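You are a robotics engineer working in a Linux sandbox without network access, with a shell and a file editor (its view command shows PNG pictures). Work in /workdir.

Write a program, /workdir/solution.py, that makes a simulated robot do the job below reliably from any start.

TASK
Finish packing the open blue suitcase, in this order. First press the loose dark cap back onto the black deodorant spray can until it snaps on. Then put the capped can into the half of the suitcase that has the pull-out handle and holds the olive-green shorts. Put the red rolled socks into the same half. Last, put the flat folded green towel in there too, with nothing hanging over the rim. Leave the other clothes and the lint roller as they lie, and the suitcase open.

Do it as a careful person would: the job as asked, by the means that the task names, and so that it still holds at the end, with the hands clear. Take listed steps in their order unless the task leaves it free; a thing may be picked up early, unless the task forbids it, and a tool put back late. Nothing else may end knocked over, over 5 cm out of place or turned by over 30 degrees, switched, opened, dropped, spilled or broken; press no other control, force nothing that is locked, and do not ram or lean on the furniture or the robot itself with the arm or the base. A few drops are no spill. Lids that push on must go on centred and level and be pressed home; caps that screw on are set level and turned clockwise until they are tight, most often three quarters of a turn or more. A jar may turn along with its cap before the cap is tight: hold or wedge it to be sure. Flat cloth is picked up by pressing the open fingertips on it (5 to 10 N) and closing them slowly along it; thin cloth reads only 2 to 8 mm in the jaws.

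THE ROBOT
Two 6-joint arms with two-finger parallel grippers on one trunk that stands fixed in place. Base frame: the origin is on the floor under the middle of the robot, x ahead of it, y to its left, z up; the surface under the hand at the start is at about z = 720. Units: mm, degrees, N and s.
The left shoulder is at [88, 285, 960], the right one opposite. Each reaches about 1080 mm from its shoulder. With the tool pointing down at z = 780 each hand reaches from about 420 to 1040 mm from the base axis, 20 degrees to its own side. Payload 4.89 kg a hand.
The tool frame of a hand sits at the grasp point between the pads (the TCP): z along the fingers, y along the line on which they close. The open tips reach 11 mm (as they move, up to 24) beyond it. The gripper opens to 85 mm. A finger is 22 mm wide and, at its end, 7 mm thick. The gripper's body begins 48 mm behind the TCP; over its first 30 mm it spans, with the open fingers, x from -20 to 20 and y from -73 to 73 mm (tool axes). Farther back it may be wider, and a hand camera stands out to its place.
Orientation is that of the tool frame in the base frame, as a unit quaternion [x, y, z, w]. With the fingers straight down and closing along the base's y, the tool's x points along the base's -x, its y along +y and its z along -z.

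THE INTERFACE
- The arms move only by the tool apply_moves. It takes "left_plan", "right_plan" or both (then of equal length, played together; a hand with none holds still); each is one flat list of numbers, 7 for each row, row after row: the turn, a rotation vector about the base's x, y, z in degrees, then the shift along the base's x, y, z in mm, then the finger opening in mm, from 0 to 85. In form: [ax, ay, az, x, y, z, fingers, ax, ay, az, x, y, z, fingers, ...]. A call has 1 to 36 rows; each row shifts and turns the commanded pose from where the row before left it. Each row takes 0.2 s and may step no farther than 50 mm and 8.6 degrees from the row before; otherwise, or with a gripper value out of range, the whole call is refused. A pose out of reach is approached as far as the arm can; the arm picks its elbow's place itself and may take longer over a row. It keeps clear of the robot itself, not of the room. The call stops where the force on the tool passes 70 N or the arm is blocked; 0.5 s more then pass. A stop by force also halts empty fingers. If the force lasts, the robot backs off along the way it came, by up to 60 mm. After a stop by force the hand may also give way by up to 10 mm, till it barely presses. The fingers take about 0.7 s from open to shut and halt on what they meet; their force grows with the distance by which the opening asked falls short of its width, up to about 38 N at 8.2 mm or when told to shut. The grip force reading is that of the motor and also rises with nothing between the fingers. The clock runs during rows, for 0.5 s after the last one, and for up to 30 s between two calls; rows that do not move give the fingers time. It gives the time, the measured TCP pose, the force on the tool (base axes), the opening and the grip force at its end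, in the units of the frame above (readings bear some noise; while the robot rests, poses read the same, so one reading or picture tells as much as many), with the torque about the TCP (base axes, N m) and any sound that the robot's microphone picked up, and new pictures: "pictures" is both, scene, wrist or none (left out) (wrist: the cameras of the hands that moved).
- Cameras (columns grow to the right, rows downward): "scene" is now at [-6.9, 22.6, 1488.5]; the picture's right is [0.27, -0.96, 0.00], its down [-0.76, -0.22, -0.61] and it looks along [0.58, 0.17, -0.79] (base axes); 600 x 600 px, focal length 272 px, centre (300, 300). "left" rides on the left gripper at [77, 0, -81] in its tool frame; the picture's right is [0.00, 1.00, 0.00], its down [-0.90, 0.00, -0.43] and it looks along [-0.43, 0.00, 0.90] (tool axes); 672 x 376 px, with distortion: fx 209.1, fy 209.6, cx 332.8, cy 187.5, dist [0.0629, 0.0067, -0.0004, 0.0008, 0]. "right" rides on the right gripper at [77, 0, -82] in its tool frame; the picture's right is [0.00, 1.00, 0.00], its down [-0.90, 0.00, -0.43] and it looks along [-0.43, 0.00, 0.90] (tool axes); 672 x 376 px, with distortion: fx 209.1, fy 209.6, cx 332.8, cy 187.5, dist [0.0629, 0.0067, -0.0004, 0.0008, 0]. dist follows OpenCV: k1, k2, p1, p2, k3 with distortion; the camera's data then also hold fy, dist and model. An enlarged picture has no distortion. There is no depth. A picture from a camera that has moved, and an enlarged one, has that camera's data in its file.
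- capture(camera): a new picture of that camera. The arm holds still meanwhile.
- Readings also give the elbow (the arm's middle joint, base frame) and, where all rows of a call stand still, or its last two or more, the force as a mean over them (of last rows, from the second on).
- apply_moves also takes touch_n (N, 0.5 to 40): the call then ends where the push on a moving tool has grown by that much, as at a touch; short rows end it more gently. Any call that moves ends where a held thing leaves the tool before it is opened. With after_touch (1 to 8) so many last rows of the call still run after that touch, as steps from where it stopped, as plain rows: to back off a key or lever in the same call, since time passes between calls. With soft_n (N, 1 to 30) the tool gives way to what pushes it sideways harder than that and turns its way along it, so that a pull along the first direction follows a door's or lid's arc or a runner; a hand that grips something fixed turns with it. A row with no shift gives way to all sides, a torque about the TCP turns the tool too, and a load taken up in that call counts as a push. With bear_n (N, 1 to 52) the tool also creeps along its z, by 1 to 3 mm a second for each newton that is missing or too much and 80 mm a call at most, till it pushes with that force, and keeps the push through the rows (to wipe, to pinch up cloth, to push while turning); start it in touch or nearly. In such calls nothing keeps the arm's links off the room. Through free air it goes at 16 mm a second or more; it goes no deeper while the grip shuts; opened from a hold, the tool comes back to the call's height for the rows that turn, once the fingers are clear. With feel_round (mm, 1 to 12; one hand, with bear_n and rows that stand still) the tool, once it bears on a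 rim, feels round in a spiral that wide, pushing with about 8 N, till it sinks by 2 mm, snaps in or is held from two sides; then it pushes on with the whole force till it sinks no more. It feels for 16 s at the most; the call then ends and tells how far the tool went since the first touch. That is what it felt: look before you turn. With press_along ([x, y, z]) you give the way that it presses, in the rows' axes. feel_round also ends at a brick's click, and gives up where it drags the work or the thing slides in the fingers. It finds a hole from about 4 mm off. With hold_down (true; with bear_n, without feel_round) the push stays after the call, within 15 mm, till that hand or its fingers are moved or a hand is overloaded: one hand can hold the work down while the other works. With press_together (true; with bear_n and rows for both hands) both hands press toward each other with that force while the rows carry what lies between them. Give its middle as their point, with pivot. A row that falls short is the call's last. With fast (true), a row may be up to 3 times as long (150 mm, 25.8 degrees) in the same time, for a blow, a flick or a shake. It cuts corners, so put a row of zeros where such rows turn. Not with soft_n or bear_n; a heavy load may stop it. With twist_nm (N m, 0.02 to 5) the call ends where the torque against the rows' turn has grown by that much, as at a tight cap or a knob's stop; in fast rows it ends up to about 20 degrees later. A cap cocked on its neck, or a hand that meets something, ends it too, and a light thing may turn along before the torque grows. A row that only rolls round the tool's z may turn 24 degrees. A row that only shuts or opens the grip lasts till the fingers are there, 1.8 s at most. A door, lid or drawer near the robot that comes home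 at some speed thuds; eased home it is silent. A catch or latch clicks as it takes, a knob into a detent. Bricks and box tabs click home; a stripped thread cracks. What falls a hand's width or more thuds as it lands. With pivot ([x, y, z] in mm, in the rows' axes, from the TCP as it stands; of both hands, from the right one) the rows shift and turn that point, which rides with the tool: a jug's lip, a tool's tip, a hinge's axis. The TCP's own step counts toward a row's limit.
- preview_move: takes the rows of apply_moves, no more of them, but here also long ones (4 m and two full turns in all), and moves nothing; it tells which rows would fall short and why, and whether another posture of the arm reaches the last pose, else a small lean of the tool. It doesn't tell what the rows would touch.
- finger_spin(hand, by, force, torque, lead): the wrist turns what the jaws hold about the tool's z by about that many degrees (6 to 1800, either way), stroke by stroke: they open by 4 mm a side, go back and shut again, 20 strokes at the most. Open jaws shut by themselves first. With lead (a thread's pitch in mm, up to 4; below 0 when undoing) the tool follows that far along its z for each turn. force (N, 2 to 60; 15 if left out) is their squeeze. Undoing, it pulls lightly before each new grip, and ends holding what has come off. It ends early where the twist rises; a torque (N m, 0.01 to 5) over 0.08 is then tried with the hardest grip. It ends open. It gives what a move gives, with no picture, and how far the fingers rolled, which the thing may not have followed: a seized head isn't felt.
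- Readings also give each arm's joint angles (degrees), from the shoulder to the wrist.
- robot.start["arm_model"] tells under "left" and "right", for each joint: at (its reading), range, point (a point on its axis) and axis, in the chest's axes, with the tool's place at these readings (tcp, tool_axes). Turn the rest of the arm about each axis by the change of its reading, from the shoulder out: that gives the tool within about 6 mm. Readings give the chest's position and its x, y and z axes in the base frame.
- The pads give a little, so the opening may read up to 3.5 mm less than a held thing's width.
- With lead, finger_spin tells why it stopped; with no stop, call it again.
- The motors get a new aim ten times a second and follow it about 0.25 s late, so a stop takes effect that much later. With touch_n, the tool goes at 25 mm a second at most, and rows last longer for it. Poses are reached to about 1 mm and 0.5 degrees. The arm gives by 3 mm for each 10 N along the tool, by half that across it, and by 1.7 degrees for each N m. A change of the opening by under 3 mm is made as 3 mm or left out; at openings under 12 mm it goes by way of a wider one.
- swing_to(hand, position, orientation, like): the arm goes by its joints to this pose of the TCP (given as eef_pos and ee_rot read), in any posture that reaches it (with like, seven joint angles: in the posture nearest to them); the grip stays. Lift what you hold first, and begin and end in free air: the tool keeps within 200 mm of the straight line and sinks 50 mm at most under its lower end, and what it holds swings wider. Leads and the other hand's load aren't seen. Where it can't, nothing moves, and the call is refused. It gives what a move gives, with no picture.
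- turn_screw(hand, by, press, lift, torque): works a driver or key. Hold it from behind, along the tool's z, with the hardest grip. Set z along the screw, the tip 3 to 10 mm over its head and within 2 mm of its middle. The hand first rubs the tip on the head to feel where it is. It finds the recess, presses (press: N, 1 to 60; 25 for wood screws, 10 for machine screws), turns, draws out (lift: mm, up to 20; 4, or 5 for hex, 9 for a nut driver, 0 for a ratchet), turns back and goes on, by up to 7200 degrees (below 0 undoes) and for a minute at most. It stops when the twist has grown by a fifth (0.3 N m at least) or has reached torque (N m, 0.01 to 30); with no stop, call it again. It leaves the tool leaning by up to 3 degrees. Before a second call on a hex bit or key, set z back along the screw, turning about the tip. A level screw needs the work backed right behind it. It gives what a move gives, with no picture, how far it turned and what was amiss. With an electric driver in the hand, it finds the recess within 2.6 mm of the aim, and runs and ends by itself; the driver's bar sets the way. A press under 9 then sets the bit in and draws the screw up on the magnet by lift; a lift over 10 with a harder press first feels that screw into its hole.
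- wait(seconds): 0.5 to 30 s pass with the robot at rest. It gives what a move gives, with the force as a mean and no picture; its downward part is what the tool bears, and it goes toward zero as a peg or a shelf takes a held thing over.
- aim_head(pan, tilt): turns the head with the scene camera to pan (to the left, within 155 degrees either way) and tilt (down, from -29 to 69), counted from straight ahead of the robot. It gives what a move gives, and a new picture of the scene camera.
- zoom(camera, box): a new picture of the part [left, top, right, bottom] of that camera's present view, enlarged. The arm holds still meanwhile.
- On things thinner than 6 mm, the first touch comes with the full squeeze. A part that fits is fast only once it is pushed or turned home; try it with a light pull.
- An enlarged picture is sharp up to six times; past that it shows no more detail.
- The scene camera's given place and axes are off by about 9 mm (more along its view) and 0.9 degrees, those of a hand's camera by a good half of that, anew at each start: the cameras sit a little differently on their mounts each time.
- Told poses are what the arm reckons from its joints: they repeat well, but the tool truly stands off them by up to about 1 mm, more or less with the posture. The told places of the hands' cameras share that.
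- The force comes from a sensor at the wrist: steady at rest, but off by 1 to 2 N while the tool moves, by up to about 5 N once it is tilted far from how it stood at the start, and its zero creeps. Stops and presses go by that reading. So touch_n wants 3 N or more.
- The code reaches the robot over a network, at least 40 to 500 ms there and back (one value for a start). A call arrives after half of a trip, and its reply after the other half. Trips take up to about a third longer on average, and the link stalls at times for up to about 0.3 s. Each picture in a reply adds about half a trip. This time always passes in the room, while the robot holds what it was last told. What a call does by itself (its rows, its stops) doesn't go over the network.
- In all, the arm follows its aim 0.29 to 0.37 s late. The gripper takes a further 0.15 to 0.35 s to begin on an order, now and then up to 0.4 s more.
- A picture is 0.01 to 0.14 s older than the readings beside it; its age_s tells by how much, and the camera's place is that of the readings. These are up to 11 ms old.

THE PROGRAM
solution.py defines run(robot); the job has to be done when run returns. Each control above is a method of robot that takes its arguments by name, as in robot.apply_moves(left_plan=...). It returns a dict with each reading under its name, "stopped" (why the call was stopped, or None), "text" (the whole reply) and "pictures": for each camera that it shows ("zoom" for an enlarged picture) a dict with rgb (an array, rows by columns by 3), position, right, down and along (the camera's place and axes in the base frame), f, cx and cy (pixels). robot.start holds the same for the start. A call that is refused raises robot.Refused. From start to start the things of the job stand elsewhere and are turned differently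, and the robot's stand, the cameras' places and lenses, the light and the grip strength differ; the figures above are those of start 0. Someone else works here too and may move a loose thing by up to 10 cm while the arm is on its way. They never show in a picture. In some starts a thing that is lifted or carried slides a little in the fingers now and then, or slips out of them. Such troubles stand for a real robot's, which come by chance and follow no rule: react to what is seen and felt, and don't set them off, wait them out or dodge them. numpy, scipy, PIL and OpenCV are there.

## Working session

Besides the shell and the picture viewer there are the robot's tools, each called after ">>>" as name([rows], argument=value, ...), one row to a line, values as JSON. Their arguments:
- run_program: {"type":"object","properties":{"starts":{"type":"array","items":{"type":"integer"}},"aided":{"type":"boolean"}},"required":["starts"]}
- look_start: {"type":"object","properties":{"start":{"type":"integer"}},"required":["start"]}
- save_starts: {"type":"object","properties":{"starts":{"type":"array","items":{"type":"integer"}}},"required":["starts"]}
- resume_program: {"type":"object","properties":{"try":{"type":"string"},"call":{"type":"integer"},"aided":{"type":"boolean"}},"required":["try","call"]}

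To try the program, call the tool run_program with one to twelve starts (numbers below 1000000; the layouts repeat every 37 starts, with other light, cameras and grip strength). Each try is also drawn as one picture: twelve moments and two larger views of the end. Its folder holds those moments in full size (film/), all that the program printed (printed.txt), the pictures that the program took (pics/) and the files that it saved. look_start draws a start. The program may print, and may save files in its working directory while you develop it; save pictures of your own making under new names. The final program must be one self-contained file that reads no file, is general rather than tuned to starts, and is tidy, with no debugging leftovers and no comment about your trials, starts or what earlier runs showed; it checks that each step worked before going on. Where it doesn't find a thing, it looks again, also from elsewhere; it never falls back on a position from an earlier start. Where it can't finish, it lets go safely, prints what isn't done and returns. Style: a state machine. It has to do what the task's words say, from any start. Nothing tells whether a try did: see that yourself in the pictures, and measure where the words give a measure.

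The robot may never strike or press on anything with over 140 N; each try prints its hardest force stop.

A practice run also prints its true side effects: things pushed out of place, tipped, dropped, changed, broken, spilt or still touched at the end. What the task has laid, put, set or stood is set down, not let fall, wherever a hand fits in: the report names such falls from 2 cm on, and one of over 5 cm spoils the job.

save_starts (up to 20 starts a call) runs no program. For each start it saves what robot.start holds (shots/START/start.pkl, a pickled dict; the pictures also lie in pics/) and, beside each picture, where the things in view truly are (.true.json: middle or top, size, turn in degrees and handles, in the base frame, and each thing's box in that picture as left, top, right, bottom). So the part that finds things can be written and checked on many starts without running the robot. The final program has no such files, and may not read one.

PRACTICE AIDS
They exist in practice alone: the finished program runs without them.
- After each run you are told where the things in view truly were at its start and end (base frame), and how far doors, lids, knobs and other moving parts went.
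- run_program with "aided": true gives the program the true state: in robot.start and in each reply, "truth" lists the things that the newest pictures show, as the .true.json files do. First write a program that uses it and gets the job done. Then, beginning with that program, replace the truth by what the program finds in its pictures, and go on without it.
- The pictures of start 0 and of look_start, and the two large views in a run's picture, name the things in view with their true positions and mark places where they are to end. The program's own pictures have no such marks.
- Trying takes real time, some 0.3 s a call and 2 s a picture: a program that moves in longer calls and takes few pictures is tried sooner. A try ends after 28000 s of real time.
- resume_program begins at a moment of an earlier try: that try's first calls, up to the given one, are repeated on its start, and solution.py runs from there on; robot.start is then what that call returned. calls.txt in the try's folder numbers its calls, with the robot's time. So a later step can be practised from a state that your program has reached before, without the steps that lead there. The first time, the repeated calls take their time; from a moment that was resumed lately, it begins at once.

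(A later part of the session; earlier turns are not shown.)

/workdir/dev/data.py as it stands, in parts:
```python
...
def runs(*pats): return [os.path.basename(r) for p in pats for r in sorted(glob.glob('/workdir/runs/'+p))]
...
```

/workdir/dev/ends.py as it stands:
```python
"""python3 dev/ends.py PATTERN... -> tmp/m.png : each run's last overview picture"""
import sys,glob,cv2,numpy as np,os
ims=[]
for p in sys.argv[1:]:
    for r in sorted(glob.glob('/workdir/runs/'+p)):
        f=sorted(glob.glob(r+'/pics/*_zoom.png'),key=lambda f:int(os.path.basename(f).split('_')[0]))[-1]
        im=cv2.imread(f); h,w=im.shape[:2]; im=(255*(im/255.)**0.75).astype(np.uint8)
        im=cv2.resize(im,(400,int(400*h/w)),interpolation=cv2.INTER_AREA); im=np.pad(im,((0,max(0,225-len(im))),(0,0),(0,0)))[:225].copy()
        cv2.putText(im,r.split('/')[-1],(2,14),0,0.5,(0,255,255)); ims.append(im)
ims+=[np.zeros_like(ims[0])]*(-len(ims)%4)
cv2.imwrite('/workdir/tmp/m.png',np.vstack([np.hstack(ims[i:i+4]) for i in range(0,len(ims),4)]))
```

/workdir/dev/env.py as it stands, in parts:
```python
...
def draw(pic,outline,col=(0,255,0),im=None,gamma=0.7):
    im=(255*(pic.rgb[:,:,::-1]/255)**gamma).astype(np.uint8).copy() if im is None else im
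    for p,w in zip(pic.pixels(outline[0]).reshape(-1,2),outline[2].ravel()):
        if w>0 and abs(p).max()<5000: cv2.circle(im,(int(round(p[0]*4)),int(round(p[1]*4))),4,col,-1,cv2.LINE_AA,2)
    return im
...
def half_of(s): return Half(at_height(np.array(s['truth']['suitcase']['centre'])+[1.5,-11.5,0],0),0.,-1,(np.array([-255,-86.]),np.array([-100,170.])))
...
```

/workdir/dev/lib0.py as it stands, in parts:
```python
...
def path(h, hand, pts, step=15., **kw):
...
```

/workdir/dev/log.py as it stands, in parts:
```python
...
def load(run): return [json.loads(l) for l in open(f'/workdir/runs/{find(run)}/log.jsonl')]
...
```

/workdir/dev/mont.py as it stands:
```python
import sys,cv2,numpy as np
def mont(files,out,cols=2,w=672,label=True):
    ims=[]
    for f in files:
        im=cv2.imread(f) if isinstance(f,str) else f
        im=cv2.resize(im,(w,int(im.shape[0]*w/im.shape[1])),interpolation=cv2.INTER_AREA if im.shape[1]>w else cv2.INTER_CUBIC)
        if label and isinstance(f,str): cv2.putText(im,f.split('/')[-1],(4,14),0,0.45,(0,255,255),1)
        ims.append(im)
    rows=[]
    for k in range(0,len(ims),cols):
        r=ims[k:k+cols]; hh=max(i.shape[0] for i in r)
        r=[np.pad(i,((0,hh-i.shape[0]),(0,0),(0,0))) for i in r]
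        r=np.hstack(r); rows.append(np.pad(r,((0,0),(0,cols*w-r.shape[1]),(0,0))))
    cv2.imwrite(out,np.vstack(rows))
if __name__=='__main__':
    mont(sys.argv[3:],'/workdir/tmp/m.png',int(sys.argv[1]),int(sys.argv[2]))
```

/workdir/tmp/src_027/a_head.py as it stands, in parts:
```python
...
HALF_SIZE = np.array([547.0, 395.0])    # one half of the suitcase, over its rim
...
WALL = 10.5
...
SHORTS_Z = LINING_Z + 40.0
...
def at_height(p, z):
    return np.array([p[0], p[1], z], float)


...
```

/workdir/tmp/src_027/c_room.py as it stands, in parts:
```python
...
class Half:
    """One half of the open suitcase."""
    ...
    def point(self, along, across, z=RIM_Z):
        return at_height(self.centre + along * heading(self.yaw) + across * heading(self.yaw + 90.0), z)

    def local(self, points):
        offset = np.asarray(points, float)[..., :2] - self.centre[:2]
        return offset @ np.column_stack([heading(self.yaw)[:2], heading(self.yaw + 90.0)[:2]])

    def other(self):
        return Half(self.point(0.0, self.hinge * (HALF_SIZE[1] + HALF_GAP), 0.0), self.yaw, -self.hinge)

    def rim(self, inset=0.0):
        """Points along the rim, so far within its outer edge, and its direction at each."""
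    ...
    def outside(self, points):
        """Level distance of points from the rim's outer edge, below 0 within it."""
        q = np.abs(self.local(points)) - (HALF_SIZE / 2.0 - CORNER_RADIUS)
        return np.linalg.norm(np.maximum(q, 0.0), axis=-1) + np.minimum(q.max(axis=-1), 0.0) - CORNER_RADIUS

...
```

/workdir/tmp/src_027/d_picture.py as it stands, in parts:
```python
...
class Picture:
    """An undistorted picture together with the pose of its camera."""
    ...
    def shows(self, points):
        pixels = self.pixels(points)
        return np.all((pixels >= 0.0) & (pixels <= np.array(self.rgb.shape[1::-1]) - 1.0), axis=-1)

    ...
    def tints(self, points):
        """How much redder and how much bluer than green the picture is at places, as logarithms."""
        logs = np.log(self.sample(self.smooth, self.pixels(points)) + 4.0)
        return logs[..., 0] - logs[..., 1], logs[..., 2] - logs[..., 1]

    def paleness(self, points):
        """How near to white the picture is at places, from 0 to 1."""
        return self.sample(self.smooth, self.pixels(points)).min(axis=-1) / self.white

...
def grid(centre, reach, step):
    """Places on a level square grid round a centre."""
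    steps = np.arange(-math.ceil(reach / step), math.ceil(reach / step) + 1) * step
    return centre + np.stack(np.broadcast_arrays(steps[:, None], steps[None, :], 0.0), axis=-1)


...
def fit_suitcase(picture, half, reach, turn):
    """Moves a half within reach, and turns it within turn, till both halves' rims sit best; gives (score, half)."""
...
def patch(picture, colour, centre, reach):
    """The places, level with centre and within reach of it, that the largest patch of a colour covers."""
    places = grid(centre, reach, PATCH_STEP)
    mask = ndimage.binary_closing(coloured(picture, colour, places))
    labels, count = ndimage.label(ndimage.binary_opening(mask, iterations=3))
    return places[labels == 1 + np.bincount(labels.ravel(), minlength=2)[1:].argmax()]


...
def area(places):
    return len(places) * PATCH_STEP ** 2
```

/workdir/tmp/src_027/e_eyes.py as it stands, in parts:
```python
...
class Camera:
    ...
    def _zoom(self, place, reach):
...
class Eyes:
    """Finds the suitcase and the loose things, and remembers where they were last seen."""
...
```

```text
truly, at the end (base frame, mm): deodorant can middle [783.0, -211.0, 770.0], turned 0.0 degrees; suitcase middle [611.0, -184.0, 780.0], turned -90.0 degrees; clean rolled socks middle [774.0, -69.0, 774.0]; folded towel middle [645.0, -220.0, 760.0], its own corners [[630.0, -198.0, 749.0], [729.0, -23.0, 749.0], [734.0, -316.0, 749.0], [640.0, -321.0, 749.0]], 50% lying open; lock-side suitcase hook middle [455.0, -810.0, 815.0], turned to 90.0 degrees (shut 0.0, open 90.0); suitcase lid middle [612.0, -603.0, 750.0], turned to 180.0 degrees (shut 0.0, open 180.0)
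truly, parts that move: suitcase pull handle slides from 0 (shut) to 400 (open) mm: 0 at the start, 0 to 0 on the way, 0 at the end; grey lint roller roll turns from 0 (shut) to 360 (open) degrees: -0.7 at the start, -0.7 to -0.7 on the way, -0.7 at the end; lid inner wheel turns from 0 (shut) to 360 (open) degrees: 0 at the start, 0 to 0 on the way, 0 at the end; suitcase lid turns from 0 (shut) to 180 (open) degrees: 180 at the start, 180 to 180 on the way, 180 at the end; pull handle release button slides from 0 (shut) to 4 (open) mm: -0 at the start, -0 to -0 on the way, -0 at the end; first lock dial turns from 0 (shut) to 324 (open) degrees: 144 at the start, 144 to 144 on the way, 144 at the end; second lock dial turns from 0 (shut) to 324 (open) degrees: 72 at the start, 72 to 72 on the way, 72 at the end; third lock dial turns from 0 (shut) to 324 (open) degrees: 252 at the start, 252 to 252 on the way, 252 at the end

start 1039: the program ran to its end; ended at 229 s after 104 calls; force stops 0; side effects: none; picture: runs/028_start1039/film.png
truly, at the start (base frame, mm): deodorant can middle [296.0, 78.0, 797.0], turned 7.0 degrees; suitcase middle [561.0, -184.0, 780.0], turned -90.0 degrees; clean rolled socks middle [750.0, 70.0, 748.0]; folded towel middle [402.0, 600.0, 725.0], its own corners [[507.0, 751.0, 723.0], [499.0, 749.0, 729.0], [500.0, 451.0, 728.0], [503.0, 453.0, 723.0]], 53% lying open; grey lint roller roll middle [582.0, 163.0, 748.0], turned to -0.7 degrees (shut 0.0, open 360.0); dirt-bike t-shirt middle [589.0, 277.0, 726.0], its own corners (two of the hem, then the upper outer ends) [[279.0, 222.0, 731.0], [278.0, 219.0, 727.0], [778.0, 245.0, 725.0], [758.0, 372.0, 732.0]], the middle of its top edge [858.0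, 323.0, 722.0], 51% lying open; baggage label middle [578.0, 17.0, 816.0], its own corners [[547.0, 16.0, 794.0], [618.0, 19.0, 798.0], [587.0, 17.0, 829.0], [564.0, 17.0, 835.0]], 24% lying open; lint roller middle [505.0, 158.0, 745.0], turned -86.0 degrees; olive shorts middle [381.0, -156.0, 770.0], its own corners (two of the hem, then the upper outer ends) [[308.0, -39.0, 792.0], [308.0, -257.0, 756.0], [466.0, -234.0, 747.0], [423.0, -24.0, 747.0]], the middle of its top edge [424.0, -155.0, 747.0], 27% lying open; suitcase pull handle middle [457.0, -198.0, 734.0], slid to 0.0 (shut 0.0, open 400.0); lid middle [400.0, 60.0, 741.0], turned -90.0 degrees
truly, at the end (base frame, mm): deodorant can middle [730.0, -212.0, 770.0], turned 179.0 degrees; suitcase middle [561.0, -184.0, 780.0], turned -90.0 degrees; clean rolled socks middle [741.0, -70.0, 774.0]; folded towel middle [581.0, -181.0, 760.0], its own corners [[666.0, -133.0, 749.0], [687.0, -47.0, 749.0], [679.0, -284.0, 749.0], [565.0, -213.0, 749.0]], 39% lying open; lock-side suitcase hook middle [405.0, -810.0, 815.0], turned to 90.0 degrees (shut 0.0, open 90.0); suitcase lid middle [562.0, -603.0, 750.0], turned to 180.0 degrees (shut 0.0, open 180.0)
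truly, parts that move: grey lint roller roll turns from 0 (shut) to 360 (open) degrees: -0.7 at the start, -0.7 to -0.7 on the way, -0.7 at the end; suitcase pull handle slides from 0 (shut) to 400 (open) mm: 0 at the start, 0 to 0 on the way, 0 at the end; suitcase lid turns from 0 (shut) to 180 (open) degrees: 180 at the start, 180 to 180 on the way, 180 at the end; pull handle release button slides from 0 (shut) to 4 (open) mm: -0 at the start, -0 to -0 on the way, -0 at the end; first lock dial turns from 0 (shut) to 324 (open) degrees: 144 at the start, 144 to 144 on the way, 144 at the end; second lock dial turns from 0 (shut) to 324 (open) degrees: 72 at the start, 72 to 72 on the way, 72 at the end; third lock dial turns from 0 (shut) to 324 (open) degrees: 252 at the start, 252 to 252 on the way, 252 at the end; back left castor turns from 0 (shut) to 360 (open) degrees: 2.2 at the start, 2.2 to 2.3 on the way, 2.3 at the end

start 1040: the program ran to its end; ended at 270 s after 106 calls; force stops 0; side effects: none; picture: runs/028_start1040/film.png
truly, at the start (base frame, mm): deodorant can middle [327.0, 133.0, 797.0], turned -107.0 degrees; suitcase middle [611.0, -134.0, 780.0], turned -90.0 degrees; clean rolled socks middle [800.0, 120.0, 748.0]; folded towel middle [452.0, 650.0, 725.0], its own corners [[557.0, 801.0, 723.0], [549.0, 799.0, 729.0], [550.0, 501.0, 728.0], [553.0, 503.0, 723.0]], 53% lying open; olive shorts middle [431.0, -106.0, 770.0], its own corners (two of the hem, then the upper outer ends) [[358.0, 11.0, 792.0], [358.0, -207.0, 756.0], [516.0, -184.0, 747.0], [473.0, 26.0, 747.0]], the middle of its top edge [474.0, -105.0, 747.0], 27% lying open; baggage label middle [628.0, 67.0, 816.0], its own corners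 [[597.0, 66.0, 794.0], [668.0, 69.0, 798.0], [637.0, 67.0, 829.0], [614.0, 67.0, 835.0]], 24% lying open; grey lint roller roll middle [632.0, 213.0, 748.0], turned to -0.7 degrees (shut 0.0, open 360.0); dirt-bike t-shirt middle [639.0, 327.0, 726.0], its own corners (two of the hem, then the upper outer ends) [[329.0, 272.0, 731.0], [328.0, 269.0, 727.0], [828.0, 295.0, 725.0], [808.0, 421.0, 732.0]], the middle of its top edge [908.0, 373.0, 722.0], 51% lying open; lint roller middle [555.0, 208.0, 745.0], turned -86.0 degrees; suitcase pull handle middle [507.0, -148.0, 734.0], slid to 0.0 (shut 0.0, open 400.0); third lock dial middle [457.0, 52.0, 782.0], turned to 252.0 degrees (shut 0.0, open 324.0); second lock dial middle [443.0, 52.0, 782.0], turned to 72.0 degrees (shut 0.0, open 324.0); pull handle release button middle [325.0, -148.0, 734.0], slid to -0.0 (shut 0.0, open 4.0); lid middle [450.0, 110.0, 741.0], turned -90.0 degrees
truly, at the end (base frame, mm): deodorant can middle [786.0, -162.0, 770.0], turned 180.0 degrees; suitcase middle [611.0, -134.0, 780.0], turned -90.0 degrees; clean rolled socks middle [790.0, -19.0, 774.0]; folded towel middle [647.0, -132.0, 757.0], its own corners [[731.0, 0.0, 749.0], [730.0, 20.0, 751.0], [756.0, -252.0, 758.0], [740.0, -199.0, 749.0]], 45% lying open; lock-side suitcase hook middle [455.0, -760.0, 815.0], turned to 90.0 degrees (shut 0.0, open 90.0); suitcase lid middle [612.0, -553.0, 750.0], turned to 180.0 degrees (shut 0.0, open 180.0)
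truly, parts that move: grey lint roller roll turns from 0 (shut) to 360 (open) degrees: -0.7 at the start, -0.7 to -0.7 on the way, -0.7 at the end; suitcase pull handle slides from 0 (shut) to 400 (open) mm: 0 at the start, 0 to 0 on the way, 0 at the end; third lock dial turns from 0 (shut) to 324 (open) degrees: 252 at the start, 252 to 252 on the way, 252 at the end; second lock dial turns from 0 (shut) to 324 (open) degrees: 72 at the start, 72 to 72 on the way, 72 at the end; pull handle release button slides from 0 (shut) to 4 (open) mm: -0 at the start, -0 to -0 on the way, -0 at the end; suitcase lid turns from 0 (shut) to 180 (open) degrees: 180 at the start, 180 to 180 on the way, 180 at the end; first lock dial turns from 0 (shut) to 324 (open) degrees: 144 at the start, 144 to 144 on the way, 144 at the end; back left wheel turns from 0 (shut) to 360 (open) degrees: -0 at the start, -0 to -0 on the way, -0 at the end

start 1041: the program ran to its end; ended at 113 s after 36 calls; force stops 0; side effects: none; picture: runs/028_start1041/film.png
truly, at the start (base frame, mm): deodorant can middle [252.0, 88.0, 797.0], turned -154.0 degrees; suitcase middle [511.0, -184.0, 780.0], turned -90.0 degrees; clean rolled socks middle [700.0, 70.0, 748.0]; folded towel middle [352.0, 600.0, 725.0], its own corners [[457.0, 751.0, 723.0], [449.0, 749.0, 729.0], [450.0, 451.0, 728.0], [453.0, 453.0, 723.0]], 53% lying open; grey lint roller roll middle [532.0, 163.0, 748.0], turned to -0.7 degrees (shut 0.0, open 360.0); lint roller middle [455.0, 158.0, 745.0], turned -86.0 degrees; dirt-bike t-shirt middle [539.0, 277.0, 726.0], its own corners (two of the hem, then the upper outer ends) [[229.0, 222.0, 731.0], [228.0, 219.0, 727.0], [728.0, 245.0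, 725.0], [708.0, 372.0, 732.0]], the middle of its top edge [808.0, 323.0, 722.0], 51% lying open; baggage label middle [528.0, 17.0, 816.0], its own corners [[497.0, 16.0, 794.0], [568.0, 19.0, 798.0], [537.0, 17.0, 829.0], [514.0, 17.0, 835.0]], 24% lying open; suitcase pull handle middle [407.0, -198.0, 734.0], slid to 0.0 (shut 0.0, open 400.0); olive shorts middle [331.0, -156.0, 770.0], its own corners (two of the hem, then the upper outer ends) [[258.0, -39.0, 792.0], [258.0, -257.0, 756.0], [416.0, -234.0, 747.0], [373.0, -24.0, 747.0]], the middle of its top edge [374.0, -155.0, 747.0], 27% lying open; lid middle [350.0, 60.0, 741.0], turned -90.0 degrees; third lock dial middle [357.0, 2.0, 782.0], turned to 252.0 degrees (shut 0.0, open 324.0); second lock dial middle [342.0, 2.0, 782.0], turned to 72.0 degrees (shut 0.0, open 324.0); first lock dial middle [328.0, 2.0, 782.0], turned to 144.0 degrees (shut 0.0, open 324.0)
truly, at the end (base frame, mm): deodorant can middle [252.0, 88.0, 797.0], turned -154.0 degrees; suitcase middle [511.0, -184.0, 780.0], turned -90.0 degrees; clean rolled socks middle [700.0, 70.0, 748.0]; folded towel middle [352.0, 600.0, 725.0], its own corners [[457.0, 751.0, 723.0], [449.0, 749.0, 729.0], [450.0, 451.0, 728.0], [453.0, 453.0, 723.0]], 53% lying open; lock-side suitcase hook middle [355.0, -810.0, 815.0], turned to 90.0 degrees (shut 0.0, open 90.0); suitcase lid middle [512.0, -603.0, 750.0], turned to 180.0 degrees (shut 0.0, open 180.0); wheel-side suitcase hook middle [710.0, -810.0, 815.0], turned to 90.0 degrees (shut 0.0, open 90.0); trousers middle [718.0, 710.0, 769.0], its own corners (two of the hem, then the upper outer ends) [[580.0, 572.0, 786.0], [757.0, 538.0, 801.0], [800.0, 746.0, 740.0], [599.0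, 842.0, 735.0]], the middle of its top edge [750.0, 784.0, 769.0], 21% lying open; long end of the drawcord middle [601.0, 831.0, 738.0]
truly, parts that move: grey lint roller roll turns from 0 (shut) to 360 (open) degrees: -0.7 at the start, -0.7 to -0.7 on the way, -0.7 at the end; suitcase pull handle slides from 0 (shut) to 400 (open) mm: 0 at the start, 0 to 0 on the way, 0 at the end; third lock dial turns from 0 (shut) to 324 (open) degrees: 252 at the start, 252 to 252 on the way, 252 at the end; second lock dial turns from 0 (shut) to 324 (open) degrees: 72 at the start, 72 to 72 on the way, 72 at the end; first lock dial turns from 0 (shut) to 324 (open) degrees: 144 at the start, 144 to 144 on the way, 144 at the end; suitcase lid turns from 0 (shut) to 180 (open) degrees: 180 at the start, 180 to 180 on the way, 180 at the end; lock-side suitcase hook turns from 0 (shut) to 90 (open) degrees: 90 at the start, 90 to 90 on the way, 90 at the end; wheel-side suitcase hook turns from 0 (shut) to 90 (open) degrees: 90 at the start, 90 to 90 on the way, 90 at the end
SURVEY: the suitcase with the shorts was not found
SURVEY: the suitcase with the shorts was not found
SURVEY: the suitcase with the shorts was not found
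SURVEY: the suitcase with the shorts was not found
SURVEY: the suitcase with the shorts was not found
Not done: look over the table; cap the can and pack it; pack the socks; pack the towel

start 1042: the program ran to its end; ended at 278 s after 120 calls; force stops 0; side effects: none; picture: runs/028_start1042/film.png
truly, at the start (base frame, mm): deodorant can middle [343.0, 183.0, 797.0], turned -74.0 degrees; suitcase middle [612.0, -84.0, 780.0], turned -90.0 degrees; clean rolled socks middle [800.0, 170.0, 748.0]; folded towel middle [452.0, 700.0, 725.0], its own corners [[557.0, 852.0, 723.0], [549.0, 849.0, 729.0], [550.0, 551.0, 728.0], [553.0, 553.0, 723.0]], 53% lying open; olive shorts middle [431.0, -56.0, 770.0], its own corners (two of the hem, then the upper outer ends) [[358.0, 61.0, 792.0], [358.0, -157.0, 756.0], [516.0, -134.0, 747.0], [473.0, 76.0, 747.0]], the middle of its top edge [474.0, -55.0, 747.0], 27% lying open; suitcase pull handle middle [507.0, -98.0, 734.0], slid to 0.0 (shut 0.0, open 400.0); dirt-bike t-shirt middle [639.0, 377.0, 726.0], its own corners (two of the hem, then the upper outer ends) [[329.0, 322.0, 731.0], [328.0, 319.0, 727.0], [828.0, 345.0, 725.0], [808.0, 472.0, 732.0]], the middle of its top edge [908.0, 424.0, 722.0], 51% lying open; baggage label middle [628.0, 118.0, 816.0], its own corners [[597.0, 117.0, 794.0], [668.0, 119.0, 798.0], [637.0, 118.0, 829.0], [614.0, 117.0, 835.0]], 24% lying open; lint roller middle [555.0, 258.0, 745.0], turned -86.0 degrees; grey lint roller roll middle [632.0, 263.0, 748.0], turned to -0.7 degrees (shut 0.0, open 360.0); third lock dial middle [457.0, 102.0, 782.0], turned to 252.0 degrees (shut 0.0, open 324.0); second lock dial middle [442.0, 102.0,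 782.0], turned to 72.0 degrees (shut 0.0, open 324.0); first lock dial middle [428.0, 102.0, 782.0], turned to 144.0 degrees (shut 0.0, open 324.0); pull handle release button middle [325.0, -98.0, 734.0], slid to -0.0 (shut 0.0, open 4.0)
truly, at the end (base frame, mm): deodorant can middle [755.0, -85.0, 770.0], turned 0.0 degrees; suitcase middle [612.0, -84.0, 780.0], turned -90.0 degrees; clean rolled socks middle [791.0, 34.0, 774.0]; folded towel middle [630.0, -77.0, 761.0], its own corners [[726.0, -18.0, 749.0], [731.0, 70.0, 749.0], [722.0, -225.0, 749.0], [613.0, -158.0, 749.0]], 42% lying open; lock-side suitcase hook middle [455.0, -710.0, 815.0], turned to 90.0 degrees (shut 0.0, open 90.0); suitcase lid middle [612.0, -503.0, 750.0], turned to 180.0 degrees (shut 0.0, open 180.0)
truly, parts that move: suitcase pull handle slides from 0 (shut) to 400 (open) mm: 0 at the start, 0 to 0 on the way, 0 at the end; grey lint roller roll turns from 0 (shut) to 360 (open) degrees: -0.7 at the start, -0.7 to -0.7 on the way, -0.7 at the end; third lock dial turns from 0 (shut) to 324 (open) degrees: 252 at the start, 252 to 252 on the way, 252 at the end; second lock dial turns from 0 (shut) to 324 (open) degrees: 72 at the start, 72 to 72 on the way, 72 at the end; first lock dial turns from 0 (shut) to 324 (open) degrees: 144 at the start, 144 to 144 on the way, 144 at the end; pull handle release button slides from 0 (shut) to 4 (open) mm: -0 at the start, -0 to -0 on the way, -0 at the end; suitcase lid turns from 0 (shut) to 180 (open) degrees: 180 at the start, 180 to 180 on the way, 180 at the end; back left castor turns from 0 (shut) to 360 (open) degrees: 2.2 at the start, 2.2 to 2.8 on the way, 2.8 at the end
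PACK_CAN: the can slipped out of the fingers

start 1043: the program ran to its end; ended at 239 s after 106 calls; force stops 0; side effects: none; picture: runs/028_start1043/film.png
truly, at the start (base frame, mm): deodorant can middle [332.0, 180.0, 797.0], turned 7.0 degrees; suitcase middle [561.0, -84.0, 780.0], turned -90.0 degrees; clean rolled socks middle [750.0, 170.0, 748.0]; folded towel middle [402.0, 700.0, 725.0], its own corners [[507.0, 851.0, 723.0], [499.0, 849.0, 729.0], [500.0, 551.0, 728.0], [503.0, 553.0, 723.0]], 53% lying open; baggage label middle [578.0, 117.0, 816.0], its own corners [[547.0, 116.0, 794.0], [618.0, 119.0, 798.0], [587.0, 117.0, 829.0], [564.0, 117.0, 835.0]], 24% lying open; suitcase pull handle middle [457.0, -98.0, 734.0], slid to 0.0 (shut 0.0, open 400.0); olive shorts middle [381.0, -56.0, 770.0], its own corners (two of the hem, then the upper outer ends) [[308.0, 61.0, 792.0], [308.0, -157.0, 756.0], [466.0, -134.0, 747.0], [423.0, 76.0, 747.0]], the middle of its top edge [424.0, -55.0, 747.0], 27% lying open; third lock dial middle [407.0, 102.0, 782.0], turned to 252.0 degrees (shut 0.0, open 324.0); second lock dial middle [393.0, 102.0, 782.0], turned to 72.0 degrees (shut 0.0, open 324.0); dirt-bike t-shirt middle [589.0, 377.0, 726.0], its own corners (two of the hem, then the upper outer ends) [[279.0, 322.0, 731.0], [278.0, 319.0, 727.0], [778.0, 345.0, 725.0], [758.0, 472.0, 732.0]], the middle of its top edge [858.0, 423.0, 722.0], 51% lying open; grey lint roller roll middle [582.0, 263.0, 748.0], turned to -0.7 degrees (shut 0.0, open 360.0); lint roller middle [506.0, 258.0, 745.0], turned -86.0 degrees; pull handle release button middle [275.0, -98.0, 734.0], slid to -0.0 (shut 0.0, open 4.0);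 lid middle [400.0, 160.0, 741.0], turned -90.0 degrees
truly, at the end (base frame, mm): deodorant can middle [739.0, -116.0, 770.0], turned 180.0 degrees; suitcase middle [561.0, -84.0, 780.0], turned -90.0 degrees; clean rolled socks middle [743.0, 31.0, 774.0]; folded towel middle [618.0, -76.0, 759.0], its own corners [[665.0, 76.0, 749.0], [673.0, 72.0, 750.0], [715.0, -143.0, 755.0], [716.0, -144.0, 749.0]], 38% lying open; lock-side suitcase hook middle [405.0, -710.0, 815.0], turned to 90.0 degrees (shut 0.0, open 90.0); suitcase lid middle [562.0, -503.0, 750.0], turned to 180.0 degrees (shut 0.0, open 180.0); wheel-side suitcase hook middle [760.0, -710.0, 815.0], turned to 90.0 degrees (shut 0.0, open 90.0)
truly, parts that move: suitcase pull handle slides from 0 (shut) to 400 (open) mm: 0 at the start, 0 to 0 on the way, 0 at the end; third lock dial turns from 0 (shut) to 324 (open) degrees: 252 at the start, 252 to 252 on the way, 252 at the end; second lock dial turns from 0 (shut) to 324 (open) degrees: 72 at the start, 72 to 72 on the way, 72 at the end; grey lint roller roll turns from 0 (shut) to 360 (open) degrees: -0.7 at the start, -0.7 to -0.7 on the way, -0.7 at the end; pull handle release button slides from 0 (shut) to 4 (open) mm: -0 at the start, -0 to -0 on the way, -0 at the end; suitcase lid turns from 0 (shut) to 180 (open) degrees: 180 at the start, 180 to 180 on the way, 180 at the end; first lock dial turns from 0 (shut) to 324 (open) degrees: 144 at the start, 144 to 144 on the way, 144 at the end; back left castor turns from 0 (shut) to 360 (open) degrees: 2.2 at the start, 2.2 to 2.4 on the way, 2.4 at the end

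start 1044: the program ran to its end; ended at 290 s after 119 calls; force stops 0; side effects: none; picture: runs/028_start1044/film.png
truly, at the start (base frame, mm): deodorant can middle [329.0, 174.0, 797.0], turned 58.0 degrees; suitcase middle [562.0, -84.0, 780.0], turned -90.0 degrees; clean rolled socks middle [750.0, 170.0, 748.0]; folded towel middle [402.0, 700.0, 725.0], its own corners [[507.0, 852.0, 723.0], [499.0, 849.0, 729.0], [500.0, 551.0, 728.0], [503.0, 553.0, 723.0]], 53% lying open; grey lint roller roll middle [582.0, 263.0, 748.0], turned to -0.7 degrees (shut 0.0, open 360.0); lint roller middle [505.0, 258.0, 745.0], turned -86.0 degrees; dirt-bike t-shirt middle [589.0, 377.0, 726.0], its own corners (two of the hem, then the upper outer ends) [[279.0, 322.0, 731.0], [278.0, 319.0, 727.0], [778.0, 345.0, 725.0], [758.0, 472.0, 732.0]], the middle of its top edge [858.0, 424.0, 722.0], 51% lying open; baggage label middle [578.0, 118.0, 816.0], its own corners [[547.0, 117.0, 794.0], [618.0, 119.0, 798.0], [587.0, 118.0, 829.0], [564.0, 117.0, 835.0]], 24% lying open; olive shorts middle [381.0, -56.0, 770.0], its own corners (two of the hem, then the upper outer ends) [[308.0, 61.0, 792.0], [308.0, -157.0, 756.0], [466.0, -134.0, 747.0], [423.0, 76.0, 747.0]], the middle of its top edge [424.0, -55.0, 747.0], 27% lying open; suitcase pull handle middle [457.0, -98.0, 734.0], slid to 0.0 (shut 0.0, open 400.0); third lock dial middle [407.0, 102.0, 782.0], turned to 252.0 degrees (shut 0.0, open 324.0); second lock dial middle [392.0, 102.0, 782.0], turned to 72.0 degrees (shut 0.0, open 324.0); lid middle [400.0, 160.0, 741.0], turned -90.0 degrees; first lock dial middle [378.0, 102.0, 782.0], turned to 144.0 degrees (shut 0.0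, open 324.0)
truly, at the end (base frame, mm): deodorant can middle [730.0, -112.0, 770.0], turned -180.0 degrees; suitcase middle [562.0, -84.0, 780.0], turned -90.0 degrees; clean rolled socks middle [744.0, 33.0, 774.0]; folded towel middle [583.0, -93.0, 763.0], its own corners [[648.0, -66.0, 752.0], [673.0, 51.0, 749.0], [697.0, -162.0, 749.0], [626.0, -243.0, 749.0]], 38% lying open; lock-side suitcase hook middle [405.0, -710.0, 815.0], turned to 90.0 degrees (shut 0.0, open 90.0); suitcase lid middle [562.0, -503.0, 750.0], turned to 180.0 degrees (shut 0.0, open 180.0); wheel-side suitcase hook middle [760.0, -710.0, 815.0], turned to 90.0 degrees (shut 0.0, open 90.0)
truly, parts that move: grey lint roller roll turns from 0 (shut) to 360 (open) degrees: -0.7 at the start, -0.7 to -0.7 on the way, -0.7 at the end; suitcase pull handle slides from 0 (shut) to 400 (open) mm: 0 at the start, 0 to 0 on the way, 0 at the end; third lock dial turns from 0 (shut) to 324 (open) degrees: 252 at the start, 252 to 252 on the way, 252 at the end; second lock dial turns from 0 (shut) to 324 (open) degrees: 72 at the start, 72 to 72 on the way, 72 at the end; first lock dial turns from 0 (shut) to 324 (open) degrees: 144 at the start, 144 to 144 on the way, 144 at the end; suitcase lid turns from 0 (shut) to 180 (open) degrees: 180 at the start, 180 to 180 on the way, 180 at the end; pull handle release button slides from 0 (shut) to 4 (open) mm: -0 at the start, -0 to -0 on the way, -0 at the end; back right wheel turns from 0 (shut) to 360 (open) degrees: 0 at the start, 0 to 0 on the way, 0 at the end
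PACK_CAN: the can slipped out of the fingers

start 1067: the program ran to its end; ended at 299 s after 129 calls; force stops 0; side effects: none; picture: runs/028_start1067/film.png
truly, at the start (base frame, mm): deodorant can middle [335.0, 171.0, 797.0], turned 15.0 degrees; suitcase middle [562.0, -84.0, 780.0], turned -90.0 degrees; clean rolled socks middle [750.0, 170.0, 748.0]; folded towel middle [402.0, 700.0, 725.0], its own corners [[507.0, 852.0, 723.0], [499.0, 849.0, 729.0], [500.0, 551.0, 728.0], [503.0, 553.0, 723.0]], 53% lying open; baggage label middle [578.0, 118.0, 816.0], its own corners [[547.0, 117.0, 794.0], [618.0, 119.0, 798.0], [587.0, 118.0, 829.0], [564.0, 117.0, 835.0]], 24% lying open; olive shorts middle [381.0, -56.0, 770.0], its own corners (two of the hem, then the upper outer ends) [[308.0, 61.0, 792.0], [308.0, -157.0, 756.0], [466.0, -134.0, 747.0], [423.0, 76.0, 747.0]], the middle of its top edge [424.0, -55.0, 747.0], 27% lying open; suitcase pull handle middle [457.0, -98.0, 734.0], slid to 0.0 (shut 0.0, open 400.0); third lock dial middle [407.0, 102.0, 782.0], turned to 252.0 degrees (shut 0.0, open 324.0); grey lint roller roll middle [582.0, 263.0, 748.0], turned to -0.7 degrees (shut 0.0, open 360.0); dirt-bike t-shirt middle [589.0, 377.0, 726.0], its own corners (two of the hem, then the upper outer ends) [[279.0, 322.0, 731.0], [278.0, 319.0, 727.0], [778.0, 345.0, 725.0], [758.0, 472.0, 732.0]], the middle of its top edge [858.0, 424.0, 722.0], 51% lying open; second lock dial middle [392.0, 102.0, 782.0], turned to 72.0 degrees (shut 0.0, open 324.0); lint roller middle [505.0, 258.0, 745.0], turned -86.0 degrees
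truly, at the end (base frame, mm): deodorant can middle [732.0, -110.0, 770.0], turned 0.0 degrees; suitcase middle [562.0, -84.0, 780.0], turned -90.0 degrees; clean rolled socks middle [745.0, 33.0, 774.0]; folded towel middle [607.0, -91.0, 759.0], its own corners [[685.0, 39.0, 750.0], [674.0, 69.0, 749.0], [720.0, -207.0, 778.0], [689.0, -205.0, 749.0]], 43% lying open; lock-side suitcase hook middle [405.0, -710.0, 815.0], turned to 90.0 degrees (shut 0.0, open 90.0); suitcase lid middle [562.0, -503.0, 750.0], turned to 180.0 degrees (shut 0.0, open 180.0); wheel-side suitcase hook middle [760.0, -710.0, 815.0], turned to 90.0 degrees (shut 0.0, open 90.0)
truly, parts that move: suitcase pull handle slides from 0 (shut) to 400 (open) mm: 0 at the start, 0 to 0 on the way, 0 at the end; third lock dial turns from 0 (shut) to 324 (open) degrees: 252 at the start, 252 to 252 on the way, 252 at the end; grey lint roller roll turns from 0 (shut) to 360 (open) degrees: -0.7 at the start, -0.7 to -0.7 on the way, -0.7 at the end; second lock dial turns from 0 (shut) to 324 (open) degrees: 72 at the start, 72 to 72 on the way, 72 at the end; suitcase lid turns from 0 (shut) to 180 (open) degrees: 180 at the start, 180 to 180 on the way, 180 at the end; pull handle release button slides from 0 (shut) to 4 (open) mm: -0 at the start, -0 to -0 on the way, -0 at the end; first lock dial turns from 0 (shut) to 324 (open) degrees: 144 at the start, 144 to 144 on the way, 144 at the end; back left castor turns from 0 (shut) to 360 (open) degrees: 2.3 at the start, 2.3 to 2.4 on the way, 2.4 at the end
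PACK_CAN: the can slipped out of the fingers

start 1068: the program ran to its end; ended at 258 s after 113 calls; force stops 0; side effects: none; picture: runs/028_start1068/film.png
truly, at the start (base frame, mm): deodorant can middle [388.0, 127.0, 797.0], turned 1.0 degrees; suitcase middle [612.0, -134.0, 780.0], turned -90.0 degrees; clean rolled socks middle [800.0, 120.0, 748.0]; folded towel middle [452.0, 650.0, 725.0], its own corners [[557.0, 802.0, 723.0], [549.0, 799.0, 729.0], [550.0, 501.0, 728.0], [553.0, 503.0, 723.0]], 53% lying open; dirt-bike t-shirt middle [639.0, 327.0, 726.0], its own corners (two of the hem, then the upper outer ends) [[329.0, 272.0, 731.0], [328.0, 269.0, 727.0], [828.0, 295.0, 725.0], [808.0, 422.0, 732.0]], the middle of its top edge [908.0, 374.0, 722.0], 51% lying open; grey lint roller roll middle [632.0, 213.0, 748.0], turned to -0.7 degrees (shut 0.0, open 360.0); olive shorts middle [431.0, -106.0, 770.0], its own corners (two of the hem, then the upper outer ends) [[358.0, 11.0, 792.0], [358.0, -207.0, 756.0], [516.0, -184.0, 747.0], [473.0, 26.0, 747.0]], the middle of its top edge [474.0, -105.0, 747.0], 27% lying open; lint roller middle [555.0, 208.0, 745.0], turned -86.0 degrees; suitcase pull handle middle [507.0, -148.0, 734.0], slid to 0.0 (shut 0.0, open 400.0); baggage label middle [628.0, 68.0, 816.0], its own corners [[597.0, 67.0, 794.0], [668.0, 69.0, 798.0], [637.0, 68.0, 829.0], [614.0, 67.0, 835.0]], 24% lying open; pull handle release button middle [325.0, -148.0, 734.0], slid to -0.0 (shut 0.0, open 4.0)
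truly, at the end (base frame, mm): deodorant can middle [785.0, -161.0, 770.0], turned 180.0 degrees; suitcase middle [612.0, -134.0, 780.0], turned -90.0 degrees; clean rolled socks middle [790.0, -19.0, 774.0]; folded towel middle [617.0, -132.0, 756.0], its own corners [[699.0, -35.0, 749.0], [740.0, 6.0, 749.0], [736.0, -203.0, 749.0], [660.0, -268.0, 749.0]], 48% lying open; lock-side suitcase hook middle [455.0, -760.0, 815.0], turned to 90.0 degrees (shut 0.0, open 90.0); suitcase lid middle [612.0, -553.0, 750.0], turned to 180.0 degrees (shut 0.0, open 180.0)
truly, parts that move: grey lint roller roll turns from 0 (shut) to 360 (open) degrees: -0.7 at the start, -0.7 to -0.7 on the way, -0.7 at the end; suitcase pull handle slides from 0 (shut) to 400 (open) mm: 0 at the start, 0 to 0 on the way, 0 at the end; pull handle release button slides from 0 (shut) to 4 (open) mm: -0 at the start, -0 to -0 on the way, -0 at the end; suitcase lid turns from 0 (shut) to 180 (open) degrees: 180 at the start, 180 to 180 on the way, 180 at the end; first lock dial turns from 0 (shut) to 324 (open) degrees: 144 at the start, 144 to 144 on the way, 144 at the end; second lock dial turns from 0 (shut) to 324 (open) degrees: 72 at the start, 72 to 72 on the way, 72 at the end; third lock dial turns from 0 (shut) to 324 (open) degrees: 252 at the start, 252 to 252 on the way, 252 at the end; back left castor turns from 0 (shut) to 360 (open) degrees: 2.2 at the start, 2.2 to 2.3 on the way, 2.3 at the end
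```

```bash
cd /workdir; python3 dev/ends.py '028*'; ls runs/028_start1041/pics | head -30
cat > tmp/t60.py <<'EOF'
import sys; sys.path.insert(0,'dev')
from env import *
fs=sorted(glob.glob('runs/028_start1041/pics/*_zoom.png'))[:3]; ims=[]
def _shorts(picture, half):
    places = patch(picture, "olive", half.point(0.0, 0.0, SHORTS_Z), HALF_SIZE[1] / 2.0 + 50.0)
    return places[half.outside(places) < -WALL]
for f,place in zip(fs,Eyes.TABLE_VIEWS):
    pic=Picture(loadpic(f))
    for turn in (12.,90.):
        sc,h=fit_suitcase(pic,Half(at_height(place,0),0.),360.,turn)
        print(f,turn,round(sc,2),h.centre.round(),round(h.yaw,1),[area(_shorts(pic,p)) for p in(h,h.other())])
    T=Half(np.array([512.5,-195.5,0]),0.)
    G=grid(T.point(-170,40,785),25,4).reshape(-1,3); print('  shorts tint',[round(float(np.median(v)),2) for v in pic.tints(G)],pic.paleness(G).mean().round(2))
    G=grid(T.point(60,0,746),25,4).reshape(-1,3); print('  lining tint',[round(float(np.median(v)),2) for v in pic.tints(G)],pic.paleness(G).mean().round(2))
    print('  true',fit_suitcase(pic,T,30.,2.)[0])
    im=draw(pic,(np.vstack([h.rim()[0],h.other().rim()[0]]),0,np.ones(96))); ims.append(cv2.resize(im,(600,600)))
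cv2.imwrite('tmp/m2.png',np.hstack(ims))
EOF
python3 tmp/t60.py
```

```text
000_left.json
000_left.png
000_right.json
000_right.png
000_scene.json
000_scene.png
004_zoom.json
004_zoom.png
005_scene.json
005_scene.png
006_zoom.json
006_zoom.png
007_scene.json
007_scene.png
008_zoom.json
008_zoom.png
011_scene.json
011_scene.png
012_zoom.json
012_zoom.png
013_scene.json
013_scene.png
014_zoom.json
014_zoom.png
015_scene.json
015_scene.png
016_zoom.json
016_zoom.png
019_scene.json
019_scene.png
runs/028_start1041/pics/004_zoom.png 12.0 0.64 [ 509. -197.    0.] 0.3 [400.0, 0.0]
runs/028_start1041/pics/004_zoom.png 90.0 0.64 [ 509. -197.    0.] 0.3 [400.0, 0.0]
  shorts tint [-0.14, -0.14] 0.19
  lining tint [-0.21, 0.1] 0.26
  true 0.6261359457814292
runs/028_start1041/pics/006_zoom.png 12.0 0.32 [417. 340.   0.] 7.2 [1136.0, 1040.0]
runs/028_start1041/pics/006_zoom.png 90.0 0.32 [417. 340.   0.] 7.2 [1136.0, 1040.0]
  shorts tint [0.0, 0.0] 0.0
  lining tint [0.0, 0.0] 0.0
  true 0.06889100981725106
runs/028_start1041/pics/008_zoom.png 12.0 0.61 [ 502. -194.    0.] 0.6 [456.0, 0.0]
runs/028_start1041/pics/008_zoom.png 90.0 0.61 [ 502. -194.    0.] 0.6 [456.0, 0.0]
  shorts tint [-0.14, -0.14] 0.19
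  lining tint [-0.22, 0.1] 0.25
  true 0.6573876211335375
```

View /workdir/tmp/m.png

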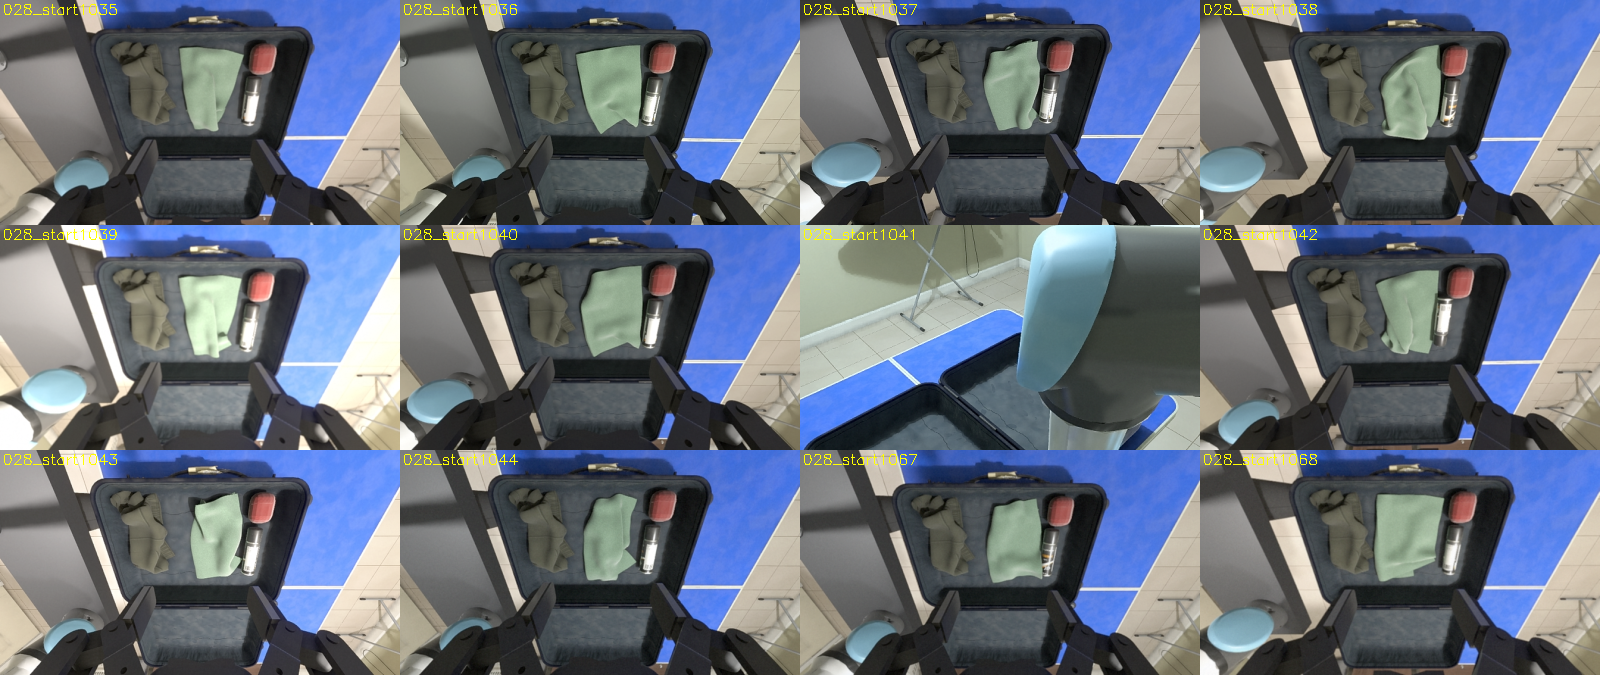

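View /workdir/tmp/m2.png

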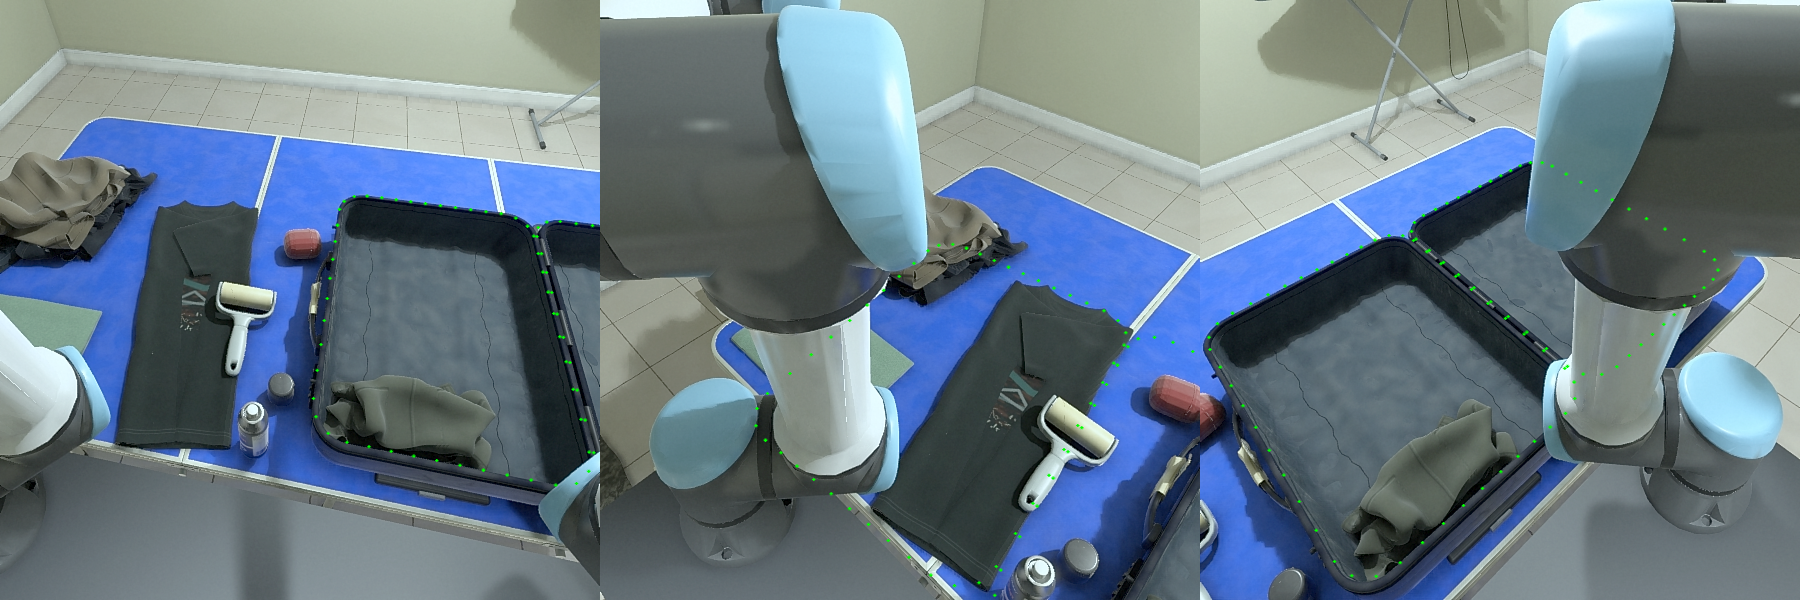

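```bash
cd /workdir; cat > tmp/t61.py <<'EOF'
import sys; sys.path.insert(0,'dev')
from env import *
import pickle,collections,re
CASE={}
for st in range(37):
    T={t['name']:t for f in sorted(glob.glob(f'/workdir/shots/{st}/pics/*.true.json')) for t in (lambda j: j if isinstance(j,list) else j.get('things',j))(json.load(open(f)))}
    CASE[st]=half_of({'truth':T})
def tint(pic,c,r):
    G=grid(np.array(c,float),r,4).reshape(-1,3)
    if not pic.shows(G).all(): return None
    a,b=pic.tints(G); return np.array([np.median(a),np.median(b),np.median(pic.paleness(G))])
D=collections.defaultdict(dict); done=set()
for r in runs('02*','019*','018*','016*')[::-1]:
    st=int(r.split('start')[1]); h=CASE[st%37]
    if st in done: continue
    done.add(st)
    fs=sorted(glob.glob(f'runs/{r}/pics/*_zoom.png'),key=lambda f:int(os.path.basename(f).split('_')[0]))
    for f in fs:
        p=np.array(json.load(open(f[:-3]+'json'))['position']); cam='scene' if p[2]>1400 else 'left'
        kind='first' if f==fs[0] else 'over' if cam=='left' and 1185<p[2]<1215 and abs(h.local(p)[0])<30 else 'towel' if cam=='left' and 1140<p[2]<1160 and p[1]>480 else None
        if kind is None or (kind,st) in D['done']: continue
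        D['done'][kind,st]=1; pic=Picture(loadpic(f))
        want={'first':('shorts','lining','shirt','socks'),'over':('shorts','lining'),'towel':('towel','shirt')}[kind]
        for name in want:
            c,rr={'shorts':(h.point(-170,40,785),25),'lining':(h.point(60,0,746),60),'shirt':(h.point(-130,480,726),25),'socks':(h.point(187,265,770),10),'towel':(h.point(-160,795,729),50)}[name]
            t=tint(pic,c,rr)
            if t is not None: D[cam,name][st]=t
del D['done']; pickle.dump(dict(D),open('tmp/t61.pkl','wb'))
f=lambda v:str(np.percentile(v,[0,50,100]).round(2))+f' sd {np.std(v):.3f}'
for k,v in sorted(D.items()):
    a=np.array(list(v.values())); print(k,len(a),'red',f(a[:,0]),'blue',f(a[:,1]),'sum',f(a[:,0]+a[:,1]),'pale',f(a[:,2]))
    if k[1]!='lining':
        L=D[k[0],'lining']; a=np.array([t-L[s] for s,t in v.items() if s in L]); print('      - lining: red',f(a[:,0]),'blue',f(a[:,1]),'sum',f(a[:,0]+a[:,1]))
EOF
python3 tmp/t61.py
```

```text
('left', 'lining') 65 red [-0.2  -0.09 -0.04] sd 0.032 blue [-0.23  0.05  0.08] sd 0.062 sum [-0.4  -0.04  0.01] sd 0.086 pale [0.25 0.27 0.71] sd 0.079
('left', 'shirt') 53 red [-0.12 -0.08 -0.02] sd 0.024 blue [-0.14 -0.1  -0.07] sd 0.016 sum [-0.25 -0.18 -0.11] sd 0.024 pale [0.12 0.14 0.23] sd 0.021
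      - lining: red [-0.01  0.01  0.12] sd 0.024 blue [-0.17 -0.15  0.11] sd 0.059 sum [-0.17 -0.14  0.23] sd 0.082
('left', 'shorts') 65 red [-0.04  0.01  0.06] sd 0.021 blue [-0.24 -0.2  -0.16] sd 0.016 sum [-0.26 -0.18 -0.14] sd 0.018 pale [0.17 0.2  0.33] sd 0.033
      - lining: red [0.09 0.09 0.21] sd 0.025 blue [-0.26 -0.24  0.02] sd 0.061 sum [-0.16 -0.15  0.23] sd 0.085
('left', 'towel') 57 red [-0.22 -0.2  -0.13] sd 0.022 blue [-0.27 -0.23 -0.2 ] sd 0.014 sum [-0.49 -0.42 -0.35] sd 0.022 pale [0.44 0.49 0.68] sd 0.043
      - lining: red [-0.12 -0.11 -0.  ] sd 0.027 blue [-0.28 -0.28 -0.02] sd 0.065 sum [-0.4  -0.39 -0.02] sd 0.092
('scene', 'lining') 67 red [-0.22 -0.08  0.01] sd 0.031 blue [-0.01  0.05  0.11] sd 0.024 sum [-0.11 -0.03  0.01] sd 0.021 pale [0.24 0.28 0.44] sd 0.044
('scene', 'shirt') 67 red [-0.25 -0.08  0.01] sd 0.037 blue [-0.16 -0.1  -0.02] sd 0.028 sum [-0.28 -0.19 -0.14] sd 0.025 pale [0.09 0.11 0.19] sd 0.022
      - lining: red [-0.04 -0.01  0.01] sd 0.007 blue [-0.16 -0.14 -0.13] sd 0.007 sum [-0.17 -0.15 -0.13] sd 0.010
('scene', 'shorts') 67 red [-0.14  0.01  0.09] sd 0.033 blue [-0.28 -0.21 -0.14] sd 0.026 sum [-0.28 -0.2  -0.16] sd 0.022 pale [0.15 0.17 0.28] sd 0.029
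      - lining: red [0.08 0.08 0.09] sd 0.003 blue [-0.27 -0.25 -0.24] sd 0.008 sum [-0.18 -0.17 -0.16] sd 0.006
('scene', 'socks') 67 red [-0.48  0.63  0.92] sd 0.250 blue [-0.13 -0.06  0.84] sd 0.164 sum [0.28 0.59 0.85] sd 0.129 pale [0.07 0.3  0.63] sd 0.115
      - lining: red [-0.35  0.71  0.98] sd 0.242 blue [-0.13 -0.11  0.76] sd 0.158 sum [0.33 0.61 0.91] sd 0.128
```

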